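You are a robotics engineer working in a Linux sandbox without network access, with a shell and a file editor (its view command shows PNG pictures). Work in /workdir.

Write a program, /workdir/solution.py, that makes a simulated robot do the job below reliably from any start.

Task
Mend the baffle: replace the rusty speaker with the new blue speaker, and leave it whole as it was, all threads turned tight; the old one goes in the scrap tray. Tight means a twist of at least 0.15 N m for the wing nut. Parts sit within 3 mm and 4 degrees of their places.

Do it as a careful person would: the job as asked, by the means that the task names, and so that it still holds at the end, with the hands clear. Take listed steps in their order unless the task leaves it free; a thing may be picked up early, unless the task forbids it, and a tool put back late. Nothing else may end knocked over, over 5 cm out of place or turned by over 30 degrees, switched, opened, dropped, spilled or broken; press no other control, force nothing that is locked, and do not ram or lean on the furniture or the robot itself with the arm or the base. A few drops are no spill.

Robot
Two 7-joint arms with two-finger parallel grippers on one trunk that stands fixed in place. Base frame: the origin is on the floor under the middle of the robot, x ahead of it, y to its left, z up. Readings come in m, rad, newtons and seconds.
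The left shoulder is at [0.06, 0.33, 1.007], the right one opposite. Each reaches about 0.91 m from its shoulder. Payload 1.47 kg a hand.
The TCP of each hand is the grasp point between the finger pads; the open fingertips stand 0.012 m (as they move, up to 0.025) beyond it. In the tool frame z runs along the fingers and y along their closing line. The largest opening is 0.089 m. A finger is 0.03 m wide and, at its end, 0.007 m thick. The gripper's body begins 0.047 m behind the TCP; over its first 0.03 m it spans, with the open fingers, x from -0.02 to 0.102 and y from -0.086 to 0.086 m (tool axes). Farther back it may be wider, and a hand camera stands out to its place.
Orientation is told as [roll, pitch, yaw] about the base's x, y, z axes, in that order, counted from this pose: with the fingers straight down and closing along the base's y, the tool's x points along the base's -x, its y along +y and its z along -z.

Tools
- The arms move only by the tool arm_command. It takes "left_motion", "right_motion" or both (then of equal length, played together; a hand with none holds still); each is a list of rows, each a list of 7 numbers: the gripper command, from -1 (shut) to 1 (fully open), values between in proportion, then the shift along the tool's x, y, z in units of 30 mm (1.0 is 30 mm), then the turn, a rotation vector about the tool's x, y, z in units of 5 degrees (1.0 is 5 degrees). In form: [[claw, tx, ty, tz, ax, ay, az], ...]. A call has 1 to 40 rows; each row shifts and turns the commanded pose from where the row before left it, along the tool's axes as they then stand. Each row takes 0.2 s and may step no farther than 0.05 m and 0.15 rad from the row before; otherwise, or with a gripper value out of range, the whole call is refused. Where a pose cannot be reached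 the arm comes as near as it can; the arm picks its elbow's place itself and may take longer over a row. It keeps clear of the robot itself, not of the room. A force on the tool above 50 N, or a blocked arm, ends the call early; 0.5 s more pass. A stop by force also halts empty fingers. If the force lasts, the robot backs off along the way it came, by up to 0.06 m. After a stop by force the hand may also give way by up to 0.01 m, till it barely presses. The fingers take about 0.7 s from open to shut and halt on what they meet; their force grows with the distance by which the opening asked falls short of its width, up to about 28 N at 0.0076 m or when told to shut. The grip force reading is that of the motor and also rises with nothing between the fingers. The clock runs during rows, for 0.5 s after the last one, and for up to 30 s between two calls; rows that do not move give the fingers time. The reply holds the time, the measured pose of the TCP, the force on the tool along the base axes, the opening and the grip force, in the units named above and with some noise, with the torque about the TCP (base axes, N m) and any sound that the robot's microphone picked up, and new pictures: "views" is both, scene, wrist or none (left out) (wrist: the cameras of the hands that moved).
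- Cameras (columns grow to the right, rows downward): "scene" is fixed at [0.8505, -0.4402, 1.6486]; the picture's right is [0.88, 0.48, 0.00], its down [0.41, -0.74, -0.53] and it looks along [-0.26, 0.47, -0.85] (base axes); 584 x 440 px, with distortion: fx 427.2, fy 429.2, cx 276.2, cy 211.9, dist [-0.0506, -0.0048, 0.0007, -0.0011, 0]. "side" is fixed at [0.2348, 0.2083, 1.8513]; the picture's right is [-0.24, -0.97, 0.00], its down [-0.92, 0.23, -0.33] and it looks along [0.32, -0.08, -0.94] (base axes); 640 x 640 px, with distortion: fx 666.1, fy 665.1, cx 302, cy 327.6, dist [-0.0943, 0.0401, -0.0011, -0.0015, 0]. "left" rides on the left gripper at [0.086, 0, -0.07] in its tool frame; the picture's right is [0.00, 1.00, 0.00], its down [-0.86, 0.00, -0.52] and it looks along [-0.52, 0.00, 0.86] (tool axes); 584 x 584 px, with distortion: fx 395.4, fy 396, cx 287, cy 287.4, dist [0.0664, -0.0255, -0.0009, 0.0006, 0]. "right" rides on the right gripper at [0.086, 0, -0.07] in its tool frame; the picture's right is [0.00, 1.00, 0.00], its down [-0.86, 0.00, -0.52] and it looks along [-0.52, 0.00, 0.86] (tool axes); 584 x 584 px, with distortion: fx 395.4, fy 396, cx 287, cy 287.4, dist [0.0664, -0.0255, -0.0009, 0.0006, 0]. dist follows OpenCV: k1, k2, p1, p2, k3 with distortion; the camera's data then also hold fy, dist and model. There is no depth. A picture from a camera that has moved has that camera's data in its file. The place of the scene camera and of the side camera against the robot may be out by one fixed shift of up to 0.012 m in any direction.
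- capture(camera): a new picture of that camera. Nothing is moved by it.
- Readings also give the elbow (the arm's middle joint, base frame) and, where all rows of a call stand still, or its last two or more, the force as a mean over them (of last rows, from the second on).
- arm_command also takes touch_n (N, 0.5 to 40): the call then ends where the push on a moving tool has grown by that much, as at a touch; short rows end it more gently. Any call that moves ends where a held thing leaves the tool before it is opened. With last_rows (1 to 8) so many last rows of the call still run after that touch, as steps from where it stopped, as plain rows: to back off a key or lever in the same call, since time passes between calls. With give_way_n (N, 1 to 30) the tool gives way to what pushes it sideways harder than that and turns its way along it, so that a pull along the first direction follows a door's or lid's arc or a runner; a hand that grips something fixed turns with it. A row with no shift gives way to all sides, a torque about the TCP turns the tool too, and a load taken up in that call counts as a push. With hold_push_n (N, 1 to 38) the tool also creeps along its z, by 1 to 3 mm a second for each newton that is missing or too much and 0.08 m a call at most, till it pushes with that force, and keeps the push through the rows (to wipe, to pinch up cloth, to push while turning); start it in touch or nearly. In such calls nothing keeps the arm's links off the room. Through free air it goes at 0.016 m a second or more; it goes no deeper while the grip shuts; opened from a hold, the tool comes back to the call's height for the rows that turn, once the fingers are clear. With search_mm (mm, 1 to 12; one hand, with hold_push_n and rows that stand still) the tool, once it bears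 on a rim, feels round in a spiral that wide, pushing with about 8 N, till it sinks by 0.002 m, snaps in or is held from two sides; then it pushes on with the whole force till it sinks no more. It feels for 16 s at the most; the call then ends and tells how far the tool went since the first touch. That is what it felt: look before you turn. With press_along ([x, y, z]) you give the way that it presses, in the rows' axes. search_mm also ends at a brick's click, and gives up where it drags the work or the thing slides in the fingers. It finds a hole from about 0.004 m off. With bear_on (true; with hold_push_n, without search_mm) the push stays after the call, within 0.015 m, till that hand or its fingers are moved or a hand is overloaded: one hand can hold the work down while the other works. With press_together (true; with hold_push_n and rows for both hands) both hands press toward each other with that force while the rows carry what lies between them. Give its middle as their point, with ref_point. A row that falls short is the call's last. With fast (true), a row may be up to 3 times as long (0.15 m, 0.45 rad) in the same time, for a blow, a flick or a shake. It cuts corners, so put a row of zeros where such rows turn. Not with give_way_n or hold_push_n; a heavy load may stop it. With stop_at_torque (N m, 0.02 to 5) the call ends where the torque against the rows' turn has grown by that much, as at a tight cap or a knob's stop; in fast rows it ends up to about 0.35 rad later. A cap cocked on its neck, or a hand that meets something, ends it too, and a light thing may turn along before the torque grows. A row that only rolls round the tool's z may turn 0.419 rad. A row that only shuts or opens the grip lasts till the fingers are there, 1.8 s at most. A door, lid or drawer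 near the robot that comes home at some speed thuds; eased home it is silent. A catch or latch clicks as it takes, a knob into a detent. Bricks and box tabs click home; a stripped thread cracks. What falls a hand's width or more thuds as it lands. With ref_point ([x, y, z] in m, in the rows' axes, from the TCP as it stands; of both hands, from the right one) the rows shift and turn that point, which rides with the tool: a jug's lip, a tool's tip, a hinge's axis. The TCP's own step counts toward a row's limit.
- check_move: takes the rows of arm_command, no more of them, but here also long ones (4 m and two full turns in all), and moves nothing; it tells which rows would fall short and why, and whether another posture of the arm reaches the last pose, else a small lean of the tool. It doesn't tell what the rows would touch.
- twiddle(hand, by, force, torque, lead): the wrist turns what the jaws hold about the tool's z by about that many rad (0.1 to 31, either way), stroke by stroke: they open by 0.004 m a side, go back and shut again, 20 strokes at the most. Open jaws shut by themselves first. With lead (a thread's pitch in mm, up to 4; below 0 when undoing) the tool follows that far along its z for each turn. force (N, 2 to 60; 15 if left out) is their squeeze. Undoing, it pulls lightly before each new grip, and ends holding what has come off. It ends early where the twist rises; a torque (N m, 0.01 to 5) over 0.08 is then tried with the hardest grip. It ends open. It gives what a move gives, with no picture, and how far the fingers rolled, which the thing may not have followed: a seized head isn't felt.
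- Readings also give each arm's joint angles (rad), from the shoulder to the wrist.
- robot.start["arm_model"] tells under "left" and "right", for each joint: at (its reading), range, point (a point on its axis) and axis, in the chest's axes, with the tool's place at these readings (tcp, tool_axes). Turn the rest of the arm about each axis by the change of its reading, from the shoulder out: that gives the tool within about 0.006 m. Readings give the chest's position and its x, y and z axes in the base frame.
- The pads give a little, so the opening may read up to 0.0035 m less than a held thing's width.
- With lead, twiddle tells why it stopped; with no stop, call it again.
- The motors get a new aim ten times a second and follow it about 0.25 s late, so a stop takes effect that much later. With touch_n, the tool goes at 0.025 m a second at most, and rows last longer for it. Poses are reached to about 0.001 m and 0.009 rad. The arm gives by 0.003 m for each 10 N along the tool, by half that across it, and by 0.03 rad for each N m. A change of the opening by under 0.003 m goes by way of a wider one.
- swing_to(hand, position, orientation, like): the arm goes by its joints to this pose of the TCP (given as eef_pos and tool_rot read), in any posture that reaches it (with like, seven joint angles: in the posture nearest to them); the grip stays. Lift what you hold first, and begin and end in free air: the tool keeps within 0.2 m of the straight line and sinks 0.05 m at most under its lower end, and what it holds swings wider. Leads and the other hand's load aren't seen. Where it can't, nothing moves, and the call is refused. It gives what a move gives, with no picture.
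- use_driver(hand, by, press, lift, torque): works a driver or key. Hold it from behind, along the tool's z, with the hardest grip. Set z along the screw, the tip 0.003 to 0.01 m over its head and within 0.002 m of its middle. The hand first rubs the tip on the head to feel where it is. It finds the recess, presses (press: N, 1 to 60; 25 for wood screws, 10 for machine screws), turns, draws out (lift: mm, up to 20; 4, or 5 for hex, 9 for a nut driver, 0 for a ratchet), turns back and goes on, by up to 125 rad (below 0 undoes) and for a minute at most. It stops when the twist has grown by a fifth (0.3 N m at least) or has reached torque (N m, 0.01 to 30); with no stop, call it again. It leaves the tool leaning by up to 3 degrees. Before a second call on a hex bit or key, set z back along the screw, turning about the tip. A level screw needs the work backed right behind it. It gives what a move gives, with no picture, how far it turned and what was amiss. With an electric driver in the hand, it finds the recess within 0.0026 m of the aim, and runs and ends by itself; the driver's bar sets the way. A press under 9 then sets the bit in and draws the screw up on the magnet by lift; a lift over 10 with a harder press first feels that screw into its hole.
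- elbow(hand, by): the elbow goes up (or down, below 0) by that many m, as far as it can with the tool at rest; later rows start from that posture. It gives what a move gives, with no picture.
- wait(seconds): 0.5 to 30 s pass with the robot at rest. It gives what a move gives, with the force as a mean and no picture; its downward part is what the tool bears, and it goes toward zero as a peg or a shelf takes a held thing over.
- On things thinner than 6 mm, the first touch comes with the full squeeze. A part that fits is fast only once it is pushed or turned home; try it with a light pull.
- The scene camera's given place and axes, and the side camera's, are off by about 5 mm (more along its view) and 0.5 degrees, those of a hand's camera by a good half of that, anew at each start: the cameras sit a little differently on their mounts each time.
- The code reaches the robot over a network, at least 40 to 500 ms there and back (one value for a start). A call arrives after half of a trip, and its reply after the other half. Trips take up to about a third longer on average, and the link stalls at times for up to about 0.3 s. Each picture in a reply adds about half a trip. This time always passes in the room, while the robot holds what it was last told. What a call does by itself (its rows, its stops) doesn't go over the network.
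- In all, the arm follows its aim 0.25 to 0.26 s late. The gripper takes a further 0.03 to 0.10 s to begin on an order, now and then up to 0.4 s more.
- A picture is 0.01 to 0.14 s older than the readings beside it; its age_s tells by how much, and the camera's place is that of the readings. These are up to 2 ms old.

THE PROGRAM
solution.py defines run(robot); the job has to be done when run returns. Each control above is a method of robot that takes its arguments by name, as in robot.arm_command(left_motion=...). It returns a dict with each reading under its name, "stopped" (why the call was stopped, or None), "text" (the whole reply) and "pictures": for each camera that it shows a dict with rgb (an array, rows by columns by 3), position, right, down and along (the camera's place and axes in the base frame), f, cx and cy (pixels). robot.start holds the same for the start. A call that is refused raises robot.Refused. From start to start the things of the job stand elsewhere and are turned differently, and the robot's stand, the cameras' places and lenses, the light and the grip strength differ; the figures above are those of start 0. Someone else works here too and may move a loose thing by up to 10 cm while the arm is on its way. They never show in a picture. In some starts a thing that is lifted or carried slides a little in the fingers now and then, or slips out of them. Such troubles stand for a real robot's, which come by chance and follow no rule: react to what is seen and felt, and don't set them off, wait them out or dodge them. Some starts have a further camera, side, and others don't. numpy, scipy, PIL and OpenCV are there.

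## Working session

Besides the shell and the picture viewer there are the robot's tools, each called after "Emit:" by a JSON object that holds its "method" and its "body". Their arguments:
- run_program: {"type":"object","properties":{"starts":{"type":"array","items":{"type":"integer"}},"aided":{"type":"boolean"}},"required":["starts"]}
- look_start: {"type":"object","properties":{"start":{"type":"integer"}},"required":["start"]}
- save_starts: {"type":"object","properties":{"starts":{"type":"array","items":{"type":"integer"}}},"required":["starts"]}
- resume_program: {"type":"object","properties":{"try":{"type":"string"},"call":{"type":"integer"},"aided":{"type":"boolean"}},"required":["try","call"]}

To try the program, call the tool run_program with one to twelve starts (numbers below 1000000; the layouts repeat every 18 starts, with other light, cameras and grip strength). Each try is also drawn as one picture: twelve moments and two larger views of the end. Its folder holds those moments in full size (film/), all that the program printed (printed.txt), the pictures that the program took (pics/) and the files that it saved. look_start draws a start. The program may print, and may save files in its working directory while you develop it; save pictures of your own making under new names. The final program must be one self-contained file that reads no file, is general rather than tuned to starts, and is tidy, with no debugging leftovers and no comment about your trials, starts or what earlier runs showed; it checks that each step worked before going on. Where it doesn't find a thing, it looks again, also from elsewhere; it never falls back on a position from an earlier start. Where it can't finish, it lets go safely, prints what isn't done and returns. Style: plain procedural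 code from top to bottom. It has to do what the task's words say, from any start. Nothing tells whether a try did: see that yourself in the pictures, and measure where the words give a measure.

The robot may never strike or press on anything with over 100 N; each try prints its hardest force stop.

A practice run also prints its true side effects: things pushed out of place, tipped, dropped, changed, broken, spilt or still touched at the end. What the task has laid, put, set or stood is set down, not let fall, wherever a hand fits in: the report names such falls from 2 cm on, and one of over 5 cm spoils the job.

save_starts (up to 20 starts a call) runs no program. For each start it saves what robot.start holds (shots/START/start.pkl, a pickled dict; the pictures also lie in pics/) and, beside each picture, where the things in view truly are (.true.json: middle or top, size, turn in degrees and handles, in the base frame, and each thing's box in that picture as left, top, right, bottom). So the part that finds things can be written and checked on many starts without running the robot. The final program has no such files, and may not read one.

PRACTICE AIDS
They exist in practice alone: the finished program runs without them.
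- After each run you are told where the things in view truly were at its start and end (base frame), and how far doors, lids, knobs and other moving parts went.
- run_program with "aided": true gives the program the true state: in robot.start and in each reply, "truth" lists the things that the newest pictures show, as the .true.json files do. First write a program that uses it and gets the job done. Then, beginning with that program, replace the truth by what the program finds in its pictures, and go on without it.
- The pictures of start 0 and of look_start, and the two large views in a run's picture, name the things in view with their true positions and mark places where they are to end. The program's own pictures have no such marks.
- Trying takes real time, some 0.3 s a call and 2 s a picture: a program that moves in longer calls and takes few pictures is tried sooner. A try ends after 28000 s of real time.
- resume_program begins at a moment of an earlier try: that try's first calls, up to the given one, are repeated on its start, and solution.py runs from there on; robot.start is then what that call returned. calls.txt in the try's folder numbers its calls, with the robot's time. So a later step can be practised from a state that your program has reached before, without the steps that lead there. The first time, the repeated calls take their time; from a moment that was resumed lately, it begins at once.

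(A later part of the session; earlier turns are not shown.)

```bash
cd /workdir/runs; cat 017_start71/printed.txt; grep -v "^ *[0-9]*     \." 017_start71/log.txt | grep -n "" | sed -n '60,260p' | cut -c1-220
```

```text
RESULT nut (-1, -1) True
RESULT nut (1, 1) True
RESULT nut (-1, 1) True
RESULT nut (1, -1) True
NUTS parked 4 []
Setback: the ring is not in the fingers
RESULT ring True
NUTS ring out 0.131 4 []
Setback: the rusty speaker is no longer where it was
Setback: the rusty speaker is no longer where it was
Setback: the rusty speaker is no longer where it was
Setback: the rusty speaker is no longer where it was
Setback: the rusty speaker is no longer where it was
Setback: the rusty speaker is no longer where it was
Setback: the rusty speaker is no longer where it was
NUTS rusty 0.169 False 4 []
Setback: the rusty speaker is not in the fingers
NUTS rusty 0.165 True 4 []
NUTS rusty 0.076 True 4 []
NUTS blue 0.177 True 4 []
Setback: the blue speaker is no longer where it was
Setback: the blue speaker is no longer where it was
Setback: the blue speaker is no longer where it was
Setback: the blue speaker is no longer where it was
Setback: the blue speaker is no longer where it was
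Setback: the blue speaker is no longer where it was
Setback: the blue speaker is no longer where it was
NUTS blue 0.128 False 4 []
Setback: the blue speaker is no longer where it was
Setback: the blue speaker is no longer where it was
Setback: the blue speaker is no longer where it was
Setback: the blue speaker is no longer where it was
Setback: the blue speaker is no longer where it was
Setback: the blue speaker is no longer where it was
Setback: the blue speaker is no longer where it was
NUTS blue 0.110 False 4 []
Setback: the ring is not in the fingers
Setback: something is in the way of the left hand
RESULT ring back False
NUTS ring in 0.112 4 []
RESULT put on (-1, -1) True
RESULT put on (1, 1) True
RESULT put on (-1, 1) True
RESULT put on (1, -1) True
60:  744   fit blue speaker (703.9 372.4 740.2 y0.0 t0.1) agree 1.00 from (703.8 372.7 739.9 y0.0 t0.0) [#310 true 704 372 foot 740 y84.0 t0]
61:  749 free place (600.2 535.0 739.9 y22.9 t0.0) 0.014677661990131242
62:  759   fit ring (547.9 242.5 765.3 y-0.6 t17.1) agree 0.86 from (547.4 243.4 765.0 y-0.5 t17.1) [#319 true 547 246 foot 738 y-91.0 t17]
63:  772   fit ring (549.4 243.1 872.5 y-0.5 t17.1) agree 0.94 from (547.5 242.9 873.3 y-0.7 t17.2) [#325 true 549 247 foot 845 y-91.0 t17]
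64:  772   hold changed by [ 1.9  0.5 -0.8] [0.  0.7 0.2]
65:  779   fit ring (603.6 535.4 875.8 y22.7 t0.6) agree 0.98 from (603.6 535.8 876.6 y22.9 t0.1) [#328 true 603 536 foot 876 y-67.0 t0]
66:  779   hold changed by [-0.1 -0.4 -0.8] [-0.3  0.4 -0.2]
67:  791 ===== remove_ring ()
68:  798   fit ring (599.4 534.6 739.3 y22.8 t0.1) agree 1.00 from (599.9 534.1 739.1 y22.7 t0.2) [#335 true 599 535 foot 740 y-67.0 t0]
69:  805   fit board (575.3 81.8 739.9 y5.3 t0.0) agree 1.00 from (575.2 81.8 739.9 y5.3 t0.0) [#338 true 575 82 foot 740 y-85.0 t0]
70:  809   fit board (575.4 81.9 739.9 y5.3 t0.0) agree 1.00 from (575.3 81.8 739.9 y5.3 t0.0) [#341 true 575 82 foot 740 y-85.0 t0]
71:  820 right camera [ 0.0021119   0.00382555 -0.00193782 -0.00011582 -0.00400498  0.00119086]
72:  826   fit tray (721.0 -296.6 740.0 y-0.8 t0.0) agree 0.77 from (720.2 -300.0 740.0 y0.0 t0.0) [#348 true 721 -297 foot 740 y-91.0 t0]
73:  832   fit rusty speaker (575.9 81.3 764.0 y5.4 t0.3) agree 0.96 from (575.6 81.8 763.9 y5.4 t0.0) [#351 true 575 81 foot 764 y-85.0 t0]
74:  836   fit rusty speaker (575.5 80.7 763.9 y5.4 t0.0) agree 0.87 from (575.6 81.0 763.9 y5.4 t0.0) [#354 true 575 81 foot 764 y-85.0 t0]
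75:  848   fit rusty speaker (576.4 80.8 798.7 y5.4 t1.7) agree 0.86 from (575.3 79.4 798.9 y5.4 t0.1) [#360 true 575 80 foot 796 y-85.0 t2]
76:  848   hold changed by [ 1.2  1.2 -0.2] [ 1.1 -1.4 -0. ]
77:  854 DROPPED rusty speaker (20.9 -179.4 59.7 y-6.7 t1.4)
78:  858 ===== shove ('rusty speaker', <function run.<locals>.<lambda> at 0x7f6aefcdbec0>)
79:  867   fit rusty speaker (613.2 -101.0 809.3 y-1.4 t3.3) agree 0.11 from (611.3 -96.2 800.3 y-1.3 t1.2) [#369 true 586 -49 foot 774 y-84.0 t0]
80:  867   fit rusty speaker (616.8 -95.0 842.6 y-1.2 t9.2) agree 0.14 from (611.3 -96.2 800.3 y-1.3 t1.2) [#369 true 586 -49 foot 774 y-84.0 t0]
81:  867   fit rusty speaker (586.5 -49.0 774.0 y0.0 t0.1) agree 0.99 from (583.3 -44.2 763.9 y0.0 t0.0) [#369 true 586 -49 foot 774 y-84.0 t0]
82:  871   fit rusty speaker (586.5 -49.2 774.1 y0.0 t0.1) agree 0.99 from (587.1 -49.7 775.9 y0.0 t0.0) [#372 true 586 -49 foot 774 y-84.0 t0]
83:  875   fit rusty speaker (587.1 -49.1 775.9 y0.0 t0.0) agree 0.26 from (587.2 -49.6 775.9 y0.0 t0.0) [#375 true 586 -49 foot 774 y-84.0 t0]
84:  875   fit rusty speaker (587.1 -49.1 775.9 y0.0 t0.0) agree 0.26 from (587.2 -49.6 775.9 y0.0 t0.0) [#375 true 586 -49 foot 774 y-84.0 t0]
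85:  875 SETBACK the rusty speaker is no longer where it was
86:  875 ===== shove ('rusty speaker', <function run.<locals>.<lambda> at 0x7f6aefcdbec0>)
87:  879   fit rusty speaker (586.1 -49.1 774.0 y0.0 t0.1) agree 0.99 from (587.2 -49.6 775.9 y0.0 t0.0) [#378 true 586 -49 foot 774 y-84.0 t0]
88:  883   fit rusty speaker (586.9 -49.3 775.9 y0.0 t0.0) agree 0.31 from (586.9 -49.5 775.9 y0.0 t0.0) [#381 true 586 -49 foot 774 y-84.0 t0]
89:  883   fit rusty speaker (586.9 -49.3 775.9 y0.0 t0.0) agree 0.31 from (586.9 -49.5 775.9 y0.0 t0.0) [#381 true 586 -49 foot 774 y-84.0 t0]
90:  883 SETBACK the rusty speaker is no longer where it was
91:  883 ===== shove ('rusty speaker', <function run.<locals>.<lambda> at 0x7f6aefcdbec0>)
92:  886   fit rusty speaker (586.4 -49.0 774.0 y0.0 t0.2) agree 0.99 from (586.9 -49.5 775.9 y0.0 t0.0) [#384 true 586 -49 foot 774 y-84.0 t0]
93:  890   fit rusty speaker (586.9 -49.3 775.9 y0.0 t0.0) agree 0.29 from (587.1 -49.5 775.9 y0.0 t0.0) [#387 true 586 -49 foot 774 y-84.0 t0]
94:  890   fit rusty speaker (586.9 -49.3 775.9 y0.0 t0.0) agree 0.30 from (587.1 -49.5 775.9 y0.0 t0.0) [#387 true 586 -49 foot 774 y-84.0 t0]
95:  890 SETBACK the rusty speaker is no longer where it was
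96:  890 ===== shove ('rusty speaker', <function run.<locals>.<lambda> at 0x7f6aefcdbec0>)
97:  894   fit rusty speaker (586.3 -48.9 774.1 y0.0 t0.1) agree 1.00 from (587.1 -49.5 775.9 y0.0 t0.0) [#390 true 586 -49 foot 774 y-84.0 t0]
98:  898   fit rusty speaker (587.1 -49.3 775.9 y0.0 t0.0) agree 0.31 from (587.0 -49.3 775.9 y0.0 t0.0) [#393 true 586 -49 foot 774 y-84.0 t0]
99:  898   fit rusty speaker (587.1 -49.3 775.9 y0.0 t0.0) agree 0.29 from (587.0 -49.3 775.9 y0.0 t0.0) [#393 true 586 -49 foot 774 y-84.0 t0]
100:  898 SETBACK the rusty speaker is no longer where it was
101:  898 ===== shove ('rusty speaker', <function run.<locals>.<lambda> at 0x7f6aefcdbec0>)
102:  902   fit rusty speaker (586.3 -49.0 774.0 y0.0 t0.1) agree 0.99 from (587.0 -49.3 775.9 y0.0 t0.0) [#396 true 586 -49 foot 774 y-84.0 t0]
103:  906   fit rusty speaker (586.7 -49.3 775.9 y0.0 t0.0) agree 0.32 from (587.0 -49.4 775.9 y0.0 t0.0) [#399 true 586 -49 foot 774 y-84.0 t0]
104:  906   fit rusty speaker (586.7 -49.3 775.9 y0.0 t0.0) agree 0.31 from (587.0 -49.4 775.9 y0.0 t0.0) [#399 true 586 -49 foot 774 y-84.0 t0]
105:  906 SETBACK the rusty speaker is no longer where it was
106:  906 ===== shove ('rusty speaker', <function run.<locals>.<lambda> at 0x7f6aefcdbec0>)
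107:  910   fit rusty speaker (586.1 -48.9 774.0 y0.0 t0.1) agree 0.98 from (587.0 -49.4 775.9 y0.0 t0.0) [#402 true 586 -49 foot 774 y-84.0 t0]
108:  913   fit rusty speaker (587.0 -49.3 775.9 y0.0 t0.0) agree 0.31 from (586.9 -49.3 775.9 y0.0 t0.0) [#405 true 586 -49 foot 774 y-84.0 t0]
109:  913   fit rusty speaker (587.0 -49.3 775.9 y0.0 t0.0) agree 0.30 from (586.9 -49.3 775.9 y0.0 t0.0) [#405 true 586 -49 foot 774 y-84.0 t0]
110:  913 SETBACK the rusty speaker is no longer where it was
111:  913 ===== shove ('rusty speaker', <function run.<locals>.<lambda> at 0x7f6aefcdbec0>)
112:  917   fit rusty speaker (586.1 -49.2 774.0 y0.0 t0.2) agree 0.99 from (586.9 -49.3 775.9 y0.0 t0.0) [#408 true 586 -49 foot 774 y-84.0 t0]
113:  921   fit rusty speaker (586.9 -49.1 775.9 y0.0 t0.0) agree 0.32 from (586.8 -49.6 775.9 y0.0 t0.0) [#411 true 586 -49 foot 774 y-84.0 t0]
114:  921   fit rusty speaker (586.9 -49.1 775.9 y0.0 t0.0) agree 0.33 from (586.8 -49.6 775.9 y0.0 t0.0) [#411 true 586 -49 foot 774 y-84.0 t0]
115:  921 SETBACK the rusty speaker is no longer where it was
116:  925   fit board (575.4 82.0 739.9 y5.3 t0.0) agree 0.80 from (575.4 81.9 739.9 y5.3 t0.0) [#414 true 575 82 foot 740 y-85.0 t0]
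117:  936   fit tray (720.8 -296.6 739.9 y-0.8 t0.0) agree 0.97 from (721.0 -296.6 739.9 y-0.8 t0.0) [#418 true 721 -297 foot 740 y-91.0 t0]
118:  942   fit rusty speaker (586.3 -49.2 773.7 y0.0 t0.1) agree 0.99 from (586.8 -49.6 775.9 y0.0 t0.0) [#421 true 586 -49 foot 774 y-84.0 t0]
119:  945   fit rusty speaker (586.4 -49.2 773.7 y0.0 t0.1) agree 0.96 from (586.3 -49.2 773.7 y0.0 t0.1) [#424 true 586 -49 foot 774 y-84.0 t0]
120:  957   fit rusty speaker (585.8 -49.6 796.4 y0.0 t0.6) agree 0.89 from (585.4 -49.6 796.4 y-0.0 t0.1) [#429 true 586 -50 foot 796 y-84.0 t0]
121:  957   hold changed by [ 0.4  0.  -0. ] [ 0.5 -0.2  0. ]
122:  959 DROPPED rusty speaker (19.2 -180.4 58.2 y-10.0 t0.5)
123:  964 ===== shove ('rusty speaker', <function run.<locals>.<lambda> at 0x7f6aefcdbec0>)
124:  973   fit rusty speaker (603.2 -93.0 785.6 y-4.4 t5.2) agree 0.10 from (611.3 -97.2 796.9 y-4.5 t0.7) [#437 true 594 -101 foot 738 y-82.0 t17]
125:  973   fit rusty speaker (592.8 -89.2 763.4 y-4.4 t16.8) agree 0.98 from (611.3 -97.2 796.9 y-4.5 t0.7) [#437 true 594 -101 foot 738 y-82.0 t17]
126:  978   fit rusty speaker (592.7 -89.2 763.4 y-4.4 t16.8) agree 0.99 from (592.8 -89.2 763.4 y-4.4 t16.8) [#441 true 594 -101 foot 738 y-82.0 t17]
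127:  984 SETBACK the rusty speaker is not in the fingers
128:  988 ===== shove ('rusty speaker', <function run.<locals>.<lambda> at 0x7f6aefcdbec0>)
129:  992   fit rusty speaker (592.7 -89.2 763.3 y-4.4 t16.7) agree 0.99 from (592.7 -89.2 763.4 y-4.4 t16.8) [#449 true 594 -101 foot 738 y-82.0 t17]
130:  998   fit rusty speaker (592.7 -88.9 763.3 y-4.4 t16.7) agree 0.98 from (592.7 -89.2 763.3 y-4.4 t16.7) [#453 true 594 -101 foot 738 y-82.0 t17]
131: 1012   fit rusty speaker (595.4 -80.9 798.2 y-4.4 t16.9) agree 0.89 from (589.4 -84.9 797.2 y-4.4 t16.7) [#459 true 596 -93 foot 773 y-82.0 t17]
132: 1012   hold changed by [ 5.6  4.6 -0.1] [ 0.3 -0.3  0. ]
133: 1020   fit rusty speaker (577.1 80.3 799.6 y7.2 t1.0) agree 0.89 from (576.8 80.4 799.4 y7.2 t0.9) [#463 true 577 81 foot 798 y-71.0 t1]
134: 1020   hold changed by [ 0.3 -0.2  0.1] [-0.1 -0.   0. ]
135: 1032   fit board (575.1 81.9 739.9 y5.3 t0.0) agree 1.00 from (575.4 82.0 739.9 y5.3 t0.0) [#470 true 575 82 foot 740 y-85.0 t0]
136: 1042   fit tray (720.8 -296.7 739.9 y-0.8 t0.0) agree 0.77 from (720.8 -296.6 739.9 y-0.8 t0.0) [#474 true 721 -297 foot 740 y-91.0 t0]
137: 1048   fit rusty speaker (575.9 82.5 765.0 y7.2 t0.4) agree 1.00 from (575.2 82.3 764.5 y7.2 t0.3) [#477 true 575 82 foot 764 y-71.0 t0]
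138: 1052   fit rusty speaker (575.2 82.2 763.9 y7.2 t0.0) agree 0.82 from (575.0 82.2 763.9 y7.2 t0.0) [#480 true 575 82 foot 764 y-71.0 t0]
139: 1064   fit rusty speaker (573.8 81.4 799.3 y7.4 t0.3) agree 0.89 from (573.4 82.4 799.9 y7.4 t0.0) [#486 true 573 81 foot 800 y-71.0 t0]
140: 1064   hold changed by [ 0.2 -1.  -0.6] [ 0.2 -0.3 -0. ]
141: 1067 DROPPED rusty speaker (-0.3 -81.4 59.7 y2.0 t0.3)
142: 1078 ===== scrap_old_speaker ()
143: 1083   fit tray (721.0 -296.6 739.9 y-0.8 t0.0) agree 0.60 from (720.8 -296.6 739.9 y-0.8 t0.0) [#496 true 721 -297 foot 740 y-91.0 t0]
144: 1089   fit rusty speaker (573.0 78.5 762.9 y7.4 t5.3) agree 0.29 from (576.5 81.4 781.5 y7.4 t0.5) [#499 true 590 93 foot 751 y-59.0 t14]
145: 1089   fit rusty speaker (597.3 98.8 772.2 y7.4 t13.5) agree 0.93 from (576.5 81.4 781.5 y7.4 t0.5) [#499 true 590 93 foot 751 y-59.0 t14]
146: 1093   fit rusty speaker (597.5 98.8 772.2 y7.4 t13.5) agree 0.93 from (597.3 98.8 772.2 y7.4 t13.5) [#502 true 590 93 foot 751 y-59.0 t14]
147: 1106   fit rusty speaker (598.7 99.1 799.0 y7.3 t13.4) agree 0.89 from (598.4 99.0 798.7 y7.3 t13.3) [#508 true 591 93 foot 777 y-59.0 t13]
148: 1106   hold changed by [0.4 0.1 0.2] [ 0.  -0.1 -0. ]
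149: 1115   fit rusty speaker (721.7 -294.8 800.9 y-28.3 t1.9) agree 0.89 from (719.8 -294.5 800.8 y-28.3 t0.1) [#512 true 720 -295 foot 799 y-95.0 t2]
150: 1115   hold changed by [1.8 0.7 0.1] [ 0.9 -1.8  0. ]
151: 1124 ===== scrap_old_speaker ()
152: 1129   fit tray (720.9 -296.8 739.9 y-0.8 t0.0) agree 0.58 from (721.0 -296.7 739.9 y-0.8 t0.0) [#519 true 721 -297 foot 740 y-91.0 t0]
153: 1133   fit rusty speaker (722.8 -296.4 743.5 y-28.3 t0.1) agree 1.00 from (723.1 -296.5 743.6 y-28.3 t0.3) [#522 true 723 -296 foot 744 y-95.0 t0]
154: 1142   fit board (575.6 81.7 739.9 y5.3 t0.0) agree 1.00 from (575.1 81.9 739.9 y5.3 t0.0) [#526 true 575 82 foot 740 y-85.0 t0]
155: 1148   fit blue speaker (703.9 372.3 740.2 y0.0 t0.1) agree 1.00 from (703.6 372.4 739.9 y0.0 t0.0) [#529 true 704 372 foot 740 y84.0 t0]
156: 1154   fit board (575.3 81.8 739.9 y5.3 t0.0) agree 1.00 from (575.6 81.7 739.9 y5.3 t0.0) [#532 true 575 82 foot 740 y-85.0 t0]
157: 1160   fit blue speaker (703.8 372.3 740.1 y0.0 t0.1) agree 1.00 from (703.6 372.4 739.9 y0.0 t0.0) [#535 true 704 372 foot 740 y84.0 t0]
158: 1160   label 173.0 match 0.89
159: 1165   fit blue speaker (703.7 372.3 739.9 y173.0 t0.0) agree 0.94 from (703.6 372.3 739.9 y173.0 t0.0) [#539 true 704 372 foot 740 y84.0 t0]
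160: 1178   fit blue speaker (704.8 374.7 796.6 y172.9 t0.3) agree 0.90 from (704.8 372.2 796.3 y172.9 t0.0) [#545 true 704 374 foot 796 y84.0 t0]
161: 1178   hold changed by [ 0.3 -2.4  0.3] [0.  0.3 0. ]
162: 1184 DROPPED blue speaker (37.4 166.1 59.6 y39.9 t0.0)
163: 1188 ===== shove ('blue speaker', <function run.<locals>.<lambda> at 0x7f6b044d7c40>)
164: 1192   fit blue speaker (595.9 251.1 795.7 y45.4 t3.6) agree 0.11 from (598.4 250.0 800.5 y45.4 t0.1) [#552 true 615 285 foot 733 y-19.0 t15]
165: 1192   fit blue speaker (595.1 252.9 783.3 y45.4 t30.9) agree 0.25 from (598.4 250.0 800.5 y45.4 t0.1) [#552 true 615 285 foot 733 y-19.0 t15]
166: 1192   fit blue speaker (615.7 274.9 760.3 y0.0 t14.8) agree 0.95 from (622.4 286.0 775.9 y0.0 t0.0) [#552 true 615 285 foot 733 y-19.0 t15]
167: 1196   fit blue speaker (606.6 285.7 747.9 y0.0 t8.2) agree 0.43 from (615.7 286.9 763.9 y0.0 t0.0) [#555 true 615 285 foot 733 y-19.0 t15]
168: 1196   fit blue speaker (616.0 275.0 760.3 y0.0 t14.8) agree 0.93 from (615.7 286.9 763.9 y0.0 t0.0) [#555 true 615 285 foot 733 y-19.0 t15]
169: 1200   fit blue speaker (615.8 275.0 760.3 y0.0 t14.8) agree 0.95 from (616.0 275.0 760.3 y0.0 t14.8) [#558 true 615 285 foot 733 y-19.0 t15]
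170: 1213   fit blue speaker (616.8 273.5 801.2 y0.1 t14.8) agree 0.90 from (616.2 273.9 800.6 y0.0 t14.7) [#564 true 615 284 foot 773 y-19.0 t15]
171: 1213   hold changed by [ 0.6 -0.5  0.5] [-0.  -0.4  0. ]
172: 1218   fit blue speaker (705.8 371.3 800.7 y11.5 t0.2) agree 0.90 from (706.4 371.4 800.8 y11.5 t0.3) [#567 true 706 371 foot 800 y-8.0 t0]
173: 1218   hold changed by [-0.6  0.  -0.1] [-0.   0.1 -0. ]
174: 1233   fit board (575.4 81.7 739.9 y5.3 t0.0) agree 1.00 from (575.3 81.8 739.9 y5.3 t0.0) [#574 true 575 82 foot 740 y-85.0 t0]
175: 1237   fit board (575.4 81.7 739.9 y5.3 t0.0) agree 1.00 from (575.4 81.7 739.9 y5.3 t0.0) [#577 true 575 82 foot 740 y-85.0 t0]
176: 1244   fit blue speaker (703.6 372.4 740.4 y11.5 t0.1) agree 1.00 from (703.4 372.7 740.3 y11.5 t0.2) [#580 true 703 372 foot 740 y-8.0 t0]
177: 1244   label 70.0 match 0.90
178: 1250   fit blue speaker (703.5 372.6 739.9 y81.5 t0.0) agree 0.94 from (703.3 372.4 739.9 y81.5 t0.0) [#584 true 703 372 foot 740 y-8.0 t0]
179: 1263   fit blue speaker (703.6 371.0 798.4 y81.5 t0.2) agree 0.91 from (703.2 371.6 798.1 y81.5 t0.0) [#590 true 703 371 foot 798 y-8.0 t0]
180: 1263   hold changed by [-0.5 -0.5  0.3] [-0.2 -0.   0. ]
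181: 1270 DROPPED blue speaker (0.1 113.8 59.4 y0.1 t0.1)
182: 1274 ===== shove ('blue speaker', <function run.<locals>.<lambda> at 0x7f6b044d7c40>)
183: 1277   fit blue speaker (562.3 164.7 793.3 y5.2 t1.3) agree 0.09 from (565.8 163.0 798.8 y5.2 t0.3) [#598 true 564 208 foot 774 y-84.0 t0]
184: 1277   fit blue speaker (599.4 159.0 850.0 y5.1 t11.8) agree 0.16 from (565.8 163.0 798.8 y5.2 t0.3) [#598 true 564 208 foot 774 y-84.0 t0]
185: 1277   fit blue speaker (564.6 207.7 773.9 y0.0 t0.1) agree 1.00 from (565.8 207.0 775.9 y0.0 t0.0) [#598 true 564 208 foot 774 y-84.0 t0]
186: 1281   fit blue speaker (564.5 207.6 774.2 y0.0 t0.1) agree 1.00 from (565.6 207.0 775.9 y0.0 t0.0) [#601 true 564 208 foot 774 y-84.0 t0]
187: 1285   fit blue speaker (565.0 207.3 775.9 y0.0 t0.0) agree 0.30 from (565.4 207.3 775.9 y0.0 t0.0) [#604 true 564 208 foot 774 y-84.0 t0]
188: 1285   fit blue speaker (565.0 207.3 775.9 y0.0 t0.0) agree 0.30 from (565.4 207.3 775.9 y0.0 t0.0) [#604 true 564 208 foot 774 y-84.0 t0]
189: 1285 SETBACK the blue speaker is no longer where it was
190: 1285 ===== shove ('blue speaker', <function run.<locals>.<lambda> at 0x7f6b044d7c40>)
191: 1289   fit blue speaker (564.6 207.8 774.1 y0.0 t0.1) agree 1.00 from (565.4 207.3 775.9 y0.0 t0.0) [#607 true 564 208 foot 774 y-84.0 t0]
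192: 1293   fit blue speaker (565.1 207.5 775.9 y0.0 t0.0) agree 0.27 from (565.5 207.6 775.9 y0.0 t0.0) [#610 true 564 208 foot 774 y-84.0 t0]
193: 1293   fit blue speaker (565.1 207.5 775.9 y0.0 t0.0) agree 0.27 from (565.5 207.6 775.9 y0.0 t0.0) [#610 true 564 208 foot 774 y-84.0 t0]
194: 1293 SETBACK the blue speaker is no longer where it was
195: 1293 ===== shove ('blue speaker', <function run.<locals>.<lambda> at 0x7f6b044d7c40>)
196: 1296   fit blue speaker (564.4 207.7 773.9 y0.0 t0.1) agree 1.00 from (565.5 207.6 775.9 y0.0 t0.0) [#613 true 564 208 foot 774 y-84.0 t0]
197: 1301   fit blue speaker (564.9 207.8 775.9 y0.0 t0.0) agree 0.28 from (565.5 207.4 775.9 y0.0 t0.0) [#616 true 564 208 foot 774 y-84.0 t0]
198: 1301   fit blue speaker (564.9 207.8 775.9 y0.0 t0.0) agree 0.28 from (565.5 207.4 775.9 y0.0 t0.0) [#616 true 564 208 foot 774 y-84.0 t0]
199: 1301 SETBACK the blue speaker is no longer where it was
200: 1301 ===== shove ('blue speaker', <function run.<locals>.<lambda> at 0x7f6b044d7c40>)
201: 1304   fit blue speaker (564.5 207.8 774.0 y0.0 t0.1) agree 1.00 from (565.5 207.4 775.9 y0.0 t0.0) [#619 true 564 208 foot 774 y-84.0 t0]
202: 1308   fit blue speaker (565.0 207.6 775.9 y0.0 t0.0) agree 0.30 from (565.5 207.5 775.9 y0.0 t0.0) [#622 true 564 208 foot 774 y-84.0 t0]
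203: 1308   fit blue speaker (565.0 207.6 775.9 y0.0 t0.0) agree 0.30 from (565.5 207.5 775.9 y0.0 t0.0) [#622 true 564 208 foot 774 y-84.0 t0]
204: 1308 SETBACK the blue speaker is no longer where it was
205: 1308 ===== shove ('blue speaker', <function run.<locals>.<lambda> at 0x7f6b044d7c40>)
206: 1312   fit blue speaker (564.6 207.6 774.2 y0.0 t0.1) agree 1.00 from (565.5 207.5 775.9 y0.0 t0.0) [#625 true 564 208 foot 774 y-84.0 t0]
207: 1316   fit blue speaker (565.1 207.4 775.9 y0.0 t0.0) agree 0.26 from (565.5 207.3 775.9 y0.0 t0.0) [#628 true 564 208 foot 774 y-84.0 t0]
208: 1316   fit blue speaker (565.1 207.4 775.9 y0.0 t0.0) agree 0.26 from (565.5 207.3 775.9 y0.0 t0.0) [#628 true 564 208 foot 774 y-84.0 t0]
209: 1316 SETBACK the blue speaker is no longer where it was
210: 1316 ===== shove ('blue speaker', <function run.<locals>.<lambda> at 0x7f6b044d7c40>)
211: 1320   fit blue speaker (564.7 208.0 774.1 y0.0 t0.1) agree 1.00 from (565.5 207.3 775.9 y0.0 t0.0) [#631 true 564 208 foot 774 y-84.0 t0]
212: 1324   fit blue speaker (565.1 207.7 775.9 y0.0 t0.0) agree 0.34 from (565.7 207.7 775.9 y0.0 t0.0) [#634 true 564 208 foot 774 y-84.0 t0]
213: 1324   fit blue speaker (565.1 207.7 775.9 y0.0 t0.0) agree 0.34 from (565.7 207.7 775.9 y0.0 t0.0) [#634 true 564 208 foot 774 y-84.0 t0]
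214: 1324 SETBACK the blue speaker is no longer where it was
215: 1324 ===== shove ('blue speaker', <function run.<locals>.<lambda> at 0x7f6b044d7c40>)
216: 1327   fit blue speaker (564.4 207.6 774.1 y0.0 t0.1) agree 1.00 from (565.7 207.7 775.9 y0.0 t0.0) [#637 true 564 208 foot 774 y-84.0 t0]
217: 1331   fit blue speaker (565.1 207.7 775.9 y0.0 t0.0) agree 0.34 from (565.4 207.4 775.9 y0.0 t0.0) [#640 true 564 208 foot 774 y-84.0 t0]
218: 1331   fit blue speaker (565.1 207.7 775.9 y0.0 t0.0) agree 0.35 from (565.4 207.4 775.9 y0.0 t0.0) [#640 true 564 208 foot 774 y-84.0 t0]
219: 1331 SETBACK the blue speaker is no longer where it was
220: 1336   fit board (575.4 81.8 739.9 y5.3 t0.0) agree 0.80 from (575.4 81.6 739.9 y5.3 t0.0) [#643 true 575 82 foot 740 y-85.0 t0]
221: 1340   fit board (575.2 81.8 739.9 y5.3 t0.0) agree 0.80 from (575.4 81.8 739.9 y5.3 t0.0) [#646 true 575 82 foot 740 y-85.0 t0]
222: 1345   fit blue speaker (564.3 207.8 774.0 y0.0 t0.1) agree 1.00 from (565.4 207.4 775.9 y0.0 t0.0) [#649 true 564 208 foot 774 y-84.0 t0]
223: 1345   label 7.0 match 0.91
224: 1349   fit blue speaker (565.2 207.5 775.9 y7.0 t0.0) agree 0.28 from (565.4 207.6 775.9 y7.0 t0.0) [#652 true 564 208 foot 774 y-84.0 t0]
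225: 1349   fit blue speaker (565.2 207.5 775.9 y7.0 t0.0) agree 0.28 from (565.4 207.6 775.9 y7.0 t0.0) [#652 true 564 208 foot 774 y-84.0 t0]
226: 1349 ===== fit_new_speaker ()
227: 1353   fit board (575.6 81.8 739.9 y5.3 t0.0) agree 0.80 from (575.2 81.8 739.9 y5.3 t0.0) [#655 true 575 82 foot 740 y-85.0 t0]
228: 1358   fit blue speaker (564.3 207.7 774.1 y7.0 t0.1) agree 1.00 from (565.4 207.6 775.9 y7.0 t0.0) [#658 true 564 208 foot 774 y-84.0 t0]
229: 1358   label -1.0 match 0.91
230: 1362   fit blue speaker (565.1 207.7 775.9 y6.0 t0.0) agree 0.27 from (565.2 207.4 775.9 y6.0 t0.0) [#661 true 564 208 foot 774 y-84.0 t0]
231: 1362   fit blue speaker (565.1 207.7 775.9 y6.0 t0.0) agree 0.27 from (565.2 207.4 775.9 y6.0 t0.0) [#661 true 564 208 foot 774 y-84.0 t0]
232: 1362 SETBACK the blue speaker is no longer where it was
233: 1362 ===== fit_new_speaker ()
234: 1366   fit board (575.5 81.7 739.9 y5.3 t0.0) agree 0.80 from (575.6 81.8 739.9 y5.3 t0.0) [#664 true 575 82 foot 740 y-85.0 t0]
235: 1372   fit blue speaker (564.5 207.8 774.0 y6.0 t0.1) agree 1.00 from (565.2 207.4 775.9 y6.0 t0.0) [#667 true 564 208 foot 774 y-84.0 t0]
236: 1372   label 0.0 match 0.91
237: 1375   fit blue speaker (565.2 207.5 775.9 y6.0 t0.0) agree 0.31 from (565.6 207.5 775.9 y6.0 t0.0) [#670 true 564 208 foot 774 y-84.0 t0]
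238: 1375   fit blue speaker (565.2 207.5 775.9 y6.0 t0.0) agree 0.31 from (565.6 207.5 775.9 y6.0 t0.0) [#670 true 564 208 foot 774 y-84.0 t0]
239: 1375 SETBACK the blue speaker is no longer where it was
240: 1375 ===== fit_new_speaker ()
241: 1380   fit board (575.7 81.7 739.9 y5.3 t0.0) agree 0.81 from (575.5 81.7 739.9 y5.3 t0.0) [#673 true 575 82 foot 740 y-85.0 t0]
242: 1384   fit blue speaker (564.3 207.8 774.1 y6.0 t0.1) agree 1.00 from (565.6 207.5 775.9 y6.0 t0.0) [#676 true 564 208 foot 774 y-84.0 t0]
243: 1384   label 0.0 match 0.92
244: 1388   fit blue speaker (565.0 207.4 775.9 y6.0 t0.0) agree 0.31 from (565.3 207.5 775.9 y6.0 t0.0) [#679 true 564 208 foot 774 y-84.0 t0]
245: 1388   fit blue speaker (565.0 207.4 775.9 y6.0 t0.0) agree 0.31 from (565.3 207.5 775.9 y6.0 t0.0) [#679 true 564 208 foot 774 y-84.0 t0]
246: 1388 SETBACK the blue speaker is no longer where it was
247: 1388 ===== fit_new_speaker ()
248: 1393   fit board (575.6 81.9 739.9 y5.3 t0.0) agree 0.80 from (575.7 81.7 739.9 y5.3 t0.0) [#682 true 575 82 foot 740 y-85.0 t0]
249: 1397   fit blue speaker (564.6 207.8 774.2 y6.0 t0.1) agree 1.00 from (565.3 207.5 775.9 y6.0 t0.0) [#685 true 564 208 foot 774 y-84.0 t0]
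250: 1397   label 0.0 match 0.91
251: 1401   fit blue speaker (565.1 207.4 775.9 y6.0 t0.0) agree 0.31 from (565.6 207.5 775.9 y6.0 t0.0) [#688 true 564 208 foot 774 y-84.0 t0]
252: 1401   fit blue speaker (565.1 207.4 775.9 y6.0 t0.0) agree 0.32 from (565.6 207.5 775.9 y6.0 t0.0) [#688 true 564 208 foot 774 y-84.0 t0]
253: 1401 SETBACK the blue speaker is no longer where it was
254: 1401 ===== fit_new_speaker ()
255: 1405   fit board (575.2 81.8 739.9 y5.3 t0.0) agree 0.81 from (575.6 81.9 739.9 y5.3 t0.0) [#691 true 575 82 foot 740 y-85.0 t0]
256: 1411   fit blue speaker (564.5 207.7 774.2 y6.0 t0.1) agree 1.00 from (565.6 207.5 775.9 y6.0 t0.0) [#694 true 564 208 foot 774 y-84.0 t0]
257: 1411   label 0.0 match 0.92
258: 1415   fit blue speaker (565.1 207.5 775.9 y6.0 t0.0) agree 0.27 from (565.4 207.4 775.9 y6.0 t0.0) [#697 true 564 208 foot 774 y-84.0 t0]
259: 1415   fit blue speaker (565.1 207.5 775.9 y6.0 t0.0) agree 0.26 from (565.4 207.4 775.9 y6.0 t0.0) [#697 true 564 208 foot 774 y-84.0 t0]
260: 1415 SETBACK the blue speaker is no longer where it was
```

```bash
cd /workdir/runs; for s in 54 57 59 60 61 63 66 67 69 70; do echo "== $s"; grep Setback 017_start$s/printed.txt | sort | uniq -c; done; grep -v "^ *[0-9]*     \." 017_start66/log.txt | grep -B6 SETBACK | cut -c1-200 | sed -n '1,70p'
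```

```text
== 54
      2 Setback: the ring is not in the fingers
== 57
      2 Setback: the ring is not in the fingers
      1 Setback: the rusty speaker is not in the fingers
== 59
      2 Setback: the ring is not in the fingers
== 60
      2 Setback: the ring is not in the fingers
      1 Setback: the rusty speaker has shifted in the fingers
== 61
      2 Setback: the ring is not in the fingers
== 63
      2 Setback: the ring is not in the fingers
== 66
      2 Setback: the ring is not in the fingers
     14 Setback: the rusty speaker is not in the fingers
== 67
      2 Setback: the ring is not in the fingers
      1 Setback: the rusty speaker is no longer where it was
== 69
      2 Setback: the blue speaker is no longer where it was
      2 Setback: the ring is not in the fingers
== 70
      1 Setback: a wing nut does not go on its stud
     11 Setback: the blue speaker is no longer where it was
      2 Setback: the ring is not in the fingers
  670   fit blue speaker (690.3 359.3 740.2 y0.0 t0.1) agree 1.00 from (692.4 360.5 740.0 y0.0 t0.0) [#282 true 690 359 foot 740 y-169.0 t0]
  674 free place (545.2 505.0 739.8 y17.2 t0.0) 0.009319425480277163
  684   fit ring (583.3 86.2 771.8 y17.5 t0.0) agree 0.78 from (583.0 86.5 771.8 y17.4 t0.0) [#291 true 583 86 foot 772 y-73.0 t0]
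  697   fit ring (583.6 86.3 869.7 y17.5 t1.7) agree 0.98 from (583.9 86.2 872.1 y17.5 t0.2) [#297 true 583 86 foot 868 y-72.0 t2]
  697   hold changed by [-0.2  0.2 -2.5] [-0.1  1.5 -0.1]
  699 DROPPED ring (0.8 15.9 131.6 y0.1 t1.6)
  700 SETBACK the ring is not in the fingers
--
  824 ===== shove ('rusty speaker', <function run.<locals>.<lambda> at 0x7f651997aca0>)
  834   fit rusty speaker (625.9 -38.8 794.6 y17.3 t8.5) agree 0.11 from (622.4 -36.7 804.6 y17.3 t1.1) [#368 true 645 -71 foot 733 y-57.0 t20]
  834   fit rusty speaker (619.8 -46.7 749.0 y17.2 t14.5) agree 0.28 from (622.4 -36.7 804.6 y17.3 t1.1) [#368 true 645 -71 foot 733 y-57.0 t20]
  834   fit rusty speaker (644.4 -79.0 756.8 y0.0 t4.0) agree 0.36 from (646.4 -84.7 751.8 y0.0 t0.0) [#368 true 645 -71 foot 733 y-57.0 t20]
  834   fit rusty speaker (640.8 -58.1 767.5 y0.0 t19.8) agree 0.99 from (646.4 -84.7 751.8 y0.0 t0.0) [#368 true 645 -71 foot 733 y-57.0 t20]
  839   fit rusty speaker (640.9 -58.1 767.5 y0.0 t19.8) agree 1.00 from (640.8 -58.1 767.5 y0.0 t19.8) [#372 true 645 -71 foot 733 y-57.0 t20]
  844 SETBACK the rusty speaker is not in the fingers
  845 ===== shove ('rusty speaker', <function run.<locals>.<lambda> at 0x7f651997aca0>)
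  850   fit rusty speaker (640.8 -58.0 767.6 y-0.0 t19.8) agree 1.00 from (640.9 -58.1 767.5 y-0.0 t19.8) [#379 true 645 -71 foot 733 y-57.0 t20]
  856   fit rusty speaker (640.8 -58.0 767.6 y-0.0 t19.8) agree 0.99 from (640.8 -58.0 767.6 y-0.0 t19.8) [#383 true 645 -71 foot 733 y-57.0 t20]
  861 SETBACK the rusty speaker is not in the fingers
  862 ===== shove ('rusty speaker', <function run.<locals>.<lambda> at 0x7f651997aca0>)
  866   fit rusty speaker (640.7 -58.0 767.3 y-0.0 t19.8) agree 0.99 from (640.8 -58.0 767.6 y-0.0 t19.8) [#390 true 645 -71 foot 733 y-57.0 t20]
  872   fit rusty speaker (640.6 -57.8 767.4 y-0.0 t19.8) agree 0.99 from (640.7 -58.0 767.3 y-0.0 t19.8) [#394 true 645 -71 foot 733 y-57.0 t20]
  875 SETBACK the rusty speaker is not in the fingers
  876 ===== shove ('rusty speaker', <function run.<locals>.<lambda> at 0x7f651997aca0>)
  881   fit rusty speaker (641.0 -58.2 767.5 y-0.0 t19.8) agree 1.00 from (640.6 -57.8 767.4 y-0.0 t19.8) [#401 true 645 -71 foot 733 y-57.0 t20]
  886   fit rusty speaker (640.7 -58.1 767.6 y-0.0 t19.8) agree 0.99 from (641.0 -58.2 767.5 y-0.0 t19.8) [#405 true 645 -71 foot 733 y-57.0 t20]
  890 SETBACK the rusty speaker is not in the fingers
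  891 ===== shove ('rusty speaker', <function run.<locals>.<lambda> at 0x7f651997aca0>)
  896   fit rusty speaker (640.5 -58.0 767.5 y-0.0 t19.8) agree 1.00 from (640.7 -58.1 767.6 y-0.0 t19.8) [#412 true 645 -71 foot 733 y-57.0 t20]
  902   fit rusty speaker (640.8 -57.9 767.5 y-0.0 t19.8) agree 0.99 from (640.5 -58.0 767.5 y-0.0 t19.8) [#416 true 645 -71 foot 733 y-57.0 t20]
  906 SETBACK the rusty speaker is not in the fingers
  907 ===== shove ('rusty speaker', <function run.<locals>.<lambda> at 0x7f651997aca0>)
  912   fit rusty speaker (640.9 -57.9 767.6 y-0.0 t19.8) agree 0.99 from (640.8 -57.9 767.5 y-0.0 t19.8) [#423 true 645 -71 foot 733 y-57.0 t20]
  917   fit rusty speaker (640.7 -58.1 767.5 y-0.0 t19.8) agree 1.00 from (640.9 -57.9 767.6 y-0.0 t19.8) [#427 true 645 -71 foot 733 y-57.0 t20]
  922 SETBACK the rusty speaker is not in the fingers
  923 ===== shove ('rusty speaker', <function run.<locals>.<lambda> at 0x7f651997aca0>)
  929   fit rusty speaker (640.9 -58.0 767.5 y-0.0 t19.8) agree 1.00 from (640.7 -58.1 767.5 y-0.0 t19.8) [#434 true 645 -71 foot 733 y-57.0 t20]
  935   fit rusty speaker (640.9 -57.8 767.6 y-0.0 t19.8) agree 0.99 from (640.9 -58.0 767.5 y-0.0 t19.8) [#438 true 645 -71 foot 733 y-57.0 t20]
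  939 SETBACK the rusty speaker is not in the fingers
--
  959   fit rusty speaker (640.5 -57.8 767.3 y-0.0 t19.6) agree 0.91 from (640.9 -57.8 767.6 y-0.0 t19.8) [#452 true 645 -71 foot 733 y-57.0 t20]
  963   fit rusty speaker (640.6 -58.3 767.1 y-0.0 t19.6) agree 0.93 from (640.5 -57.8 767.3 y-0.0 t19.6) [#455 true 645 -71 foot 733 y-57.0 t20]
  974 DROPPED rusty speaker (11.4 -155.6 59.8 y-17.4 t19.7)
  978 ===== shove ('rusty speaker', <function run.<locals>.<lambda> at 0x7f651997aca0>)
  987   fit rusty speaker (642.3 -61.0 766.7 y-0.2 t19.1) agree 0.99 from (641.2 -59.2 799.6 y-0.2 t19.6) [#466 true 646 -74 foot 733 y-55.0 t19]
  992   fit rusty speaker (642.1 -61.1 766.7 y-0.2 t19.1) agree 0.99 from (642.3 -61.0 766.7 y-0.2 t19.1) [#470 true 646 -74 foot 733 y-55.0 t19]
  996 SETBACK the rusty speaker is not in the fingers
  998 ===== shove ('rusty speaker', <function run.<locals>.<lambda> at 0x7f651997aca0>)
 1003   fit rusty speaker (642.3 -61.2 766.5 y-0.2 t19.1) agree 0.99 from (642.1 -61.1 766.7 y-0.2 t19.1) [#477 true 646 -74 foot 733 y-55.0 t19]
 1008   fit rusty speaker (642.3 -60.9 766.6 y-0.2 t19.1) agree 0.98 from (642.3 -61.2 766.5 y-0.2 t19.1) [#481 true 646 -74 foot 733 y-55.0 t19]
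 1012 SETBACK the rusty speaker is not in the fingers
 1014 ===== shove ('rusty speaker', <function run.<locals>.<lambda> at 0x7f651997aca0>)
 1018   fit rusty speaker (642.4 -61.3 766.4 y-0.2 t19.0) agree 0.99 from (642.3 -60.9 766.6 y-0.2 t19.1) [#488 true 646 -74 foot 733 y-55.0 t19]
 1024   fit rusty speaker (642.3 -60.8 766.6 y-0.2 t19.0) agree 0.98 from (642.4 -61.3 766.4 y-0.2 t19.0) [#492 true 646 -74 foot 733 y-55.0 t19]
 1028 SETBACK the rusty speaker is not in the fingers
 1030 ===== shove ('rusty speaker', <function run.<locals>.<lambda> at 0x7f651997aca0>)
 1034   fit rusty speaker (642.4 -61.2 766.8 y-0.2 t19.0) agree 0.99 from (642.3 -60.8 766.6 y-0.2 t19.0) [#499 true 646 -74 foot 733 y-55.0 t19]
 1040   fit rusty speaker (642.3 -61.3 766.8 y-0.2 t19.0) agree 0.96 from (642.4 -61.2 766.8 y-0.2 t19.0) [#503 true 646 -74 foot 733 y-55.0 t19]
 1044 SETBACK the rusty speaker is not in the fingers
 1045 ===== shove ('rusty speaker', <function run.<locals>.<lambda> at 0x7f651997aca0>)
 1050   fit rusty speaker (642.3 -61.1 766.4 y-0.2 t19.1) agree 0.99 from (642.3 -61.3 766.8 y-0.2 t19.0) [#510 true 646 -74 foot 733 y-55.0 t19]
 1054   fit rusty speaker (642.2 -61.0 766.5 y-0.2 t19.1) agree 0.97 from (642.3 -61.1 766.4 y-0.2 t19.1) [#514 true 646 -74 foot 733 y-55.0 t19]
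 1058 SETBACK the rusty speaker is not in the fingers
 1059 ===== shove ('rusty speaker', <function run.<locals>.<lambda> at 0x7f651997aca0>)
 1063   fit rusty speaker (642.3 -61.0 766.6 y-0.2 t19.1) agree 0.99 from (642.2 -61.0 766.5 y-0.2 t19.1) [#521 true 646 -74 foot 733 y-55.0 t19]
 1069   fit rusty speaker (642.5 -61.0 766.5 y-0.2 t19.1) agree 0.98 from (642.3 -61.0 766.6 y-0.2 t19.1) [#525 true 646 -74 foot 733 y-55.0 t19]
 1073 SETBACK the rusty speaker is not in the fingers
 1074 ===== shove ('rusty speaker', <function run.<locals>.<lambda> at 0x7f651997aca0>)
 1079   fit rusty speaker (642.4 -61.2 766.5 y-0.2 t19.1) agree 0.99 from (642.5 -61.0 766.5 y-0.2 t19.1) [#532 true 646 -74 foot 733 y-55.0 t19]
 1083   fit rusty speaker (642.1 -60.9 766.6 y-0.2 t19.1) agree 0.97 from (642.4 -61.2 766.5 y-0.2 t19.1) [#536 true 646 -74 foot 733 y-55.0 t19]
```

```bash
cd /workdir/runs; for s in 55 67 69 70; do echo "== $s"; grep -v "^ *[0-9]*     \." 017_start$s/log.txt | grep -B4 "SETBACK.*\(no longer\|stud\)" | cut -c1-200 | sed -n '1,16p'; done;  grep -v "^ *[0-9]*     \." 017_start70/log.txt | grep -B8 -A8 "SETBACK.*\(stud\)" | cut -c1-200
```

```text
== 55
  978   fit rusty speaker (614.7 -68.4 822.9 y-3.9 t6.5) agree 0.13 from (597.4 -82.4 800.3 y-3.9 t0.3) [#463 true 592 -70 foot 734 y-78.0 t20]
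  978   fit rusty speaker (589.3 -58.4 763.0 y0.0 t19.5) agree 0.68 from (577.4 -90.4 739.8 y0.0 t0.0) [#463 true 592 -70 foot 734 y-78.0 t20]
  982   fit rusty speaker (589.5 -57.5 763.3 y0.0 t19.5) agree 0.33 from (589.3 -58.4 763.0 y0.0 t19.5) [#466 true 592 -70 foot 734 y-78.0 t20]
  982   fit rusty speaker (589.5 -57.5 763.3 y0.0 t19.5) agree 0.32 from (589.3 -58.4 763.0 y0.0 t19.5) [#466 true 592 -70 foot 734 y-78.0 t20]
  982 SETBACK the rusty speaker is no longer where it was
== 67
  785   fit rusty speaker (531.5 -15.4 774.4 y0.0 t0.1) agree 0.92 from (526.1 -11.9 764.0 y0.0 t0.0) [#422 true 532 -16 foot 774 y-88.0 t0]
  787   fit rusty speaker (531.5 -15.2 774.6 y0.0 t0.1) agree 0.99 from (532.2 -16.3 776.0 y0.0 t0.0) [#425 true 532 -16 foot 774 y-88.0 t0]
  790   fit rusty speaker (531.8 -16.0 776.0 y0.0 t0.0) agree 0.50 from (532.2 -15.8 776.0 y0.0 t0.0) [#428 true 532 -16 foot 774 y-88.0 t0]
  790   fit rusty speaker (531.8 -16.0 776.0 y0.0 t0.0) agree 0.50 from (532.2 -15.8 776.0 y0.0 t0.0) [#428 true 532 -16 foot 774 y-88.0 t0]
  790 SETBACK the rusty speaker is no longer where it was
== 69
 1072   fit blue speaker (655.7 282.2 773.9 y0.0 t0.1) agree 1.00 from (656.6 280.9 776.0 y0.0 t0.0) [#505 true 656 282 foot 774 y-106.0 t0]
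 1076   fit blue speaker (655.8 282.2 774.1 y0.0 t0.1) agree 1.00 from (655.7 282.2 776.0 y0.0 t0.0) [#508 true 656 282 foot 774 y-106.0 t0]
 1079   fit blue speaker (656.6 281.6 776.0 y0.0 t0.0) agree 0.27 from (656.8 282.0 776.0 y0.0 t0.0) [#511 true 656 282 foot 774 y-106.0 t0]
 1079   fit blue speaker (656.6 281.6 776.0 y0.0 t0.0) agree 0.27 from (656.8 282.0 776.0 y0.0 t0.0) [#511 true 656 282 foot 774 y-106.0 t0]
 1079 SETBACK the blue speaker is no longer where it was
 1079 ===== shove ('blue speaker', <function run.<locals>.<lambda> at 0x7f37248cf880>)
 1083   fit blue speaker (655.9 282.2 774.2 y0.0 t0.1) agree 1.00 from (656.8 282.0 776.0 y0.0 t0.0) [#514 true 656 282 foot 774 y-106.0 t0]
 1086   fit blue speaker (656.5 281.9 776.0 y0.0 t0.0) agree 0.27 from (656.8 282.0 776.0 y0.0 t0.0) [#517 true 656 282 foot 774 y-106.0 t0]
 1086   fit blue speaker (656.5 281.9 776.0 y0.0 t0.0) agree 0.27 from (656.8 282.0 776.0 y0.0 t0.0) [#517 true 656 282 foot 774 y-106.0 t0]
 1086 SETBACK the blue speaker is no longer where it was
== 70
  960   fit blue speaker (592.8 278.5 774.5 y0.0 t0.3) agree 0.97 from (594.8 278.4 775.9 y0.0 t0.0) [#488 true 593 277 foot 774 y-92.0 t0]
  963   fit blue speaker (593.1 278.5 774.1 y0.0 t0.3) agree 1.00 from (593.5 277.6 775.9 y0.0 t0.0) [#491 true 593 277 foot 774 y-92.0 t0]
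  966   fit blue speaker (593.6 277.9 775.9 y0.0 t0.0) agree 0.48 from (594.1 278.0 775.9 y0.0 t0.0) [#494 true 593 277 foot 774 y-92.0 t0]
  966   fit blue speaker (593.6 277.9 775.9 y0.0 t0.0) agree 0.48 from (594.1 278.0 775.9 y0.0 t0.0) [#494 true 593 277 foot 774 y-92.0 t0]
  966 SETBACK the blue speaker is no longer where it was
  966 ===== shove ('blue speaker', <function run.<locals>.<lambda> at 0x7f88f9303c40>)
  970   fit blue speaker (592.9 278.4 774.2 y0.0 t0.3) agree 1.00 from (594.1 278.0 775.9 y0.0 t0.0) [#497 true 593 277 foot 774 y-92.0 t0]
  973   fit blue speaker (593.7 277.7 775.9 y0.0 t0.0) agree 0.50 from (593.8 277.9 775.9 y0.0 t0.0) [#500 true 593 277 foot 774 y-92.0 t0]
  973   fit blue speaker (593.7 277.7 775.9 y0.0 t0.0) agree 0.50 from (593.8 277.9 775.9 y0.0 t0.0) [#500 true 593 277 foot 774 y-92.0 t0]
  973 SETBACK the blue speaker is no longer where it was
  973 ===== shove ('blue speaker', <function run.<locals>.<lambda> at 0x7f88f9303c40>)
  976   fit blue speaker (592.7 278.6 774.0 y0.0 t0.3) agree 1.00 from (593.8 277.9 775.9 y0.0 t0.0) [#503 true 593 277 foot 774 y-92.0 t0]
  979   fit blue speaker (593.7 277.7 775.9 y0.0 t0.0) agree 0.48 from (593.7 278.1 775.9 y0.0 t0.0) [#506 true 593 277 foot 774 y-92.0 t0]
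  979   fit blue speaker (593.7 277.7 775.9 y0.0 t0.0) agree 0.48 from (593.7 278.1 775.9 y0.0 t0.0) [#506 true 593 277 foot 774 y-92.0 t0]
  979 SETBACK the blue speaker is no longer where it was
  979 ===== shove ('blue speaker', <function run.<locals>.<lambda> at 0x7f88f9303c40>)
 1367   nut at (496.9 185.9 769.9 y98.6 t0.0) overlap 0.93 [#751 true 497 185 foot 770 y99.0 t0]
 1386   nut gap -0.3
 1387 ===== <lambda> ()
 1390   nut on (-1, 1) (528.0 211.9 780.5 y98.6 t0.0) overlap 0.90 [#764 true 527 211 foot 780 y99.0 t0]
 1390 ===== <lambda> ()
 1399   nut on (1, -1) (683.7 92.9 777.9 y0.0 t0.0) overlap 0.00 [#769]
 1408   nut at (714.7 118.9 769.9 y97.6 t0.0) overlap 0.93 [#774 true 715 118 foot 770 y98.0 t0]
 1426   nut gap -2.5
 1426 SETBACK a wing nut does not go on its stud
 1435 ===== <lambda> ()
 1441   nut on (1, -1) (683.7 92.9 777.9 y0.0 t0.0) overlap 0.00 [#792]
 1450   nut at (714.2 118.9 769.9 y98.4 t0.0) overlap 0.94 [#797 true 715 118 foot 770 y98.0 t0]
 1469   nut gap -0.7
 1470 ===== <lambda> ()
 1473   nut on (1, -1) (683.7 92.9 780.9 y98.6 t0.0) overlap 0.89 [#810 true 682 92 foot 780 y98.0 t0]
```

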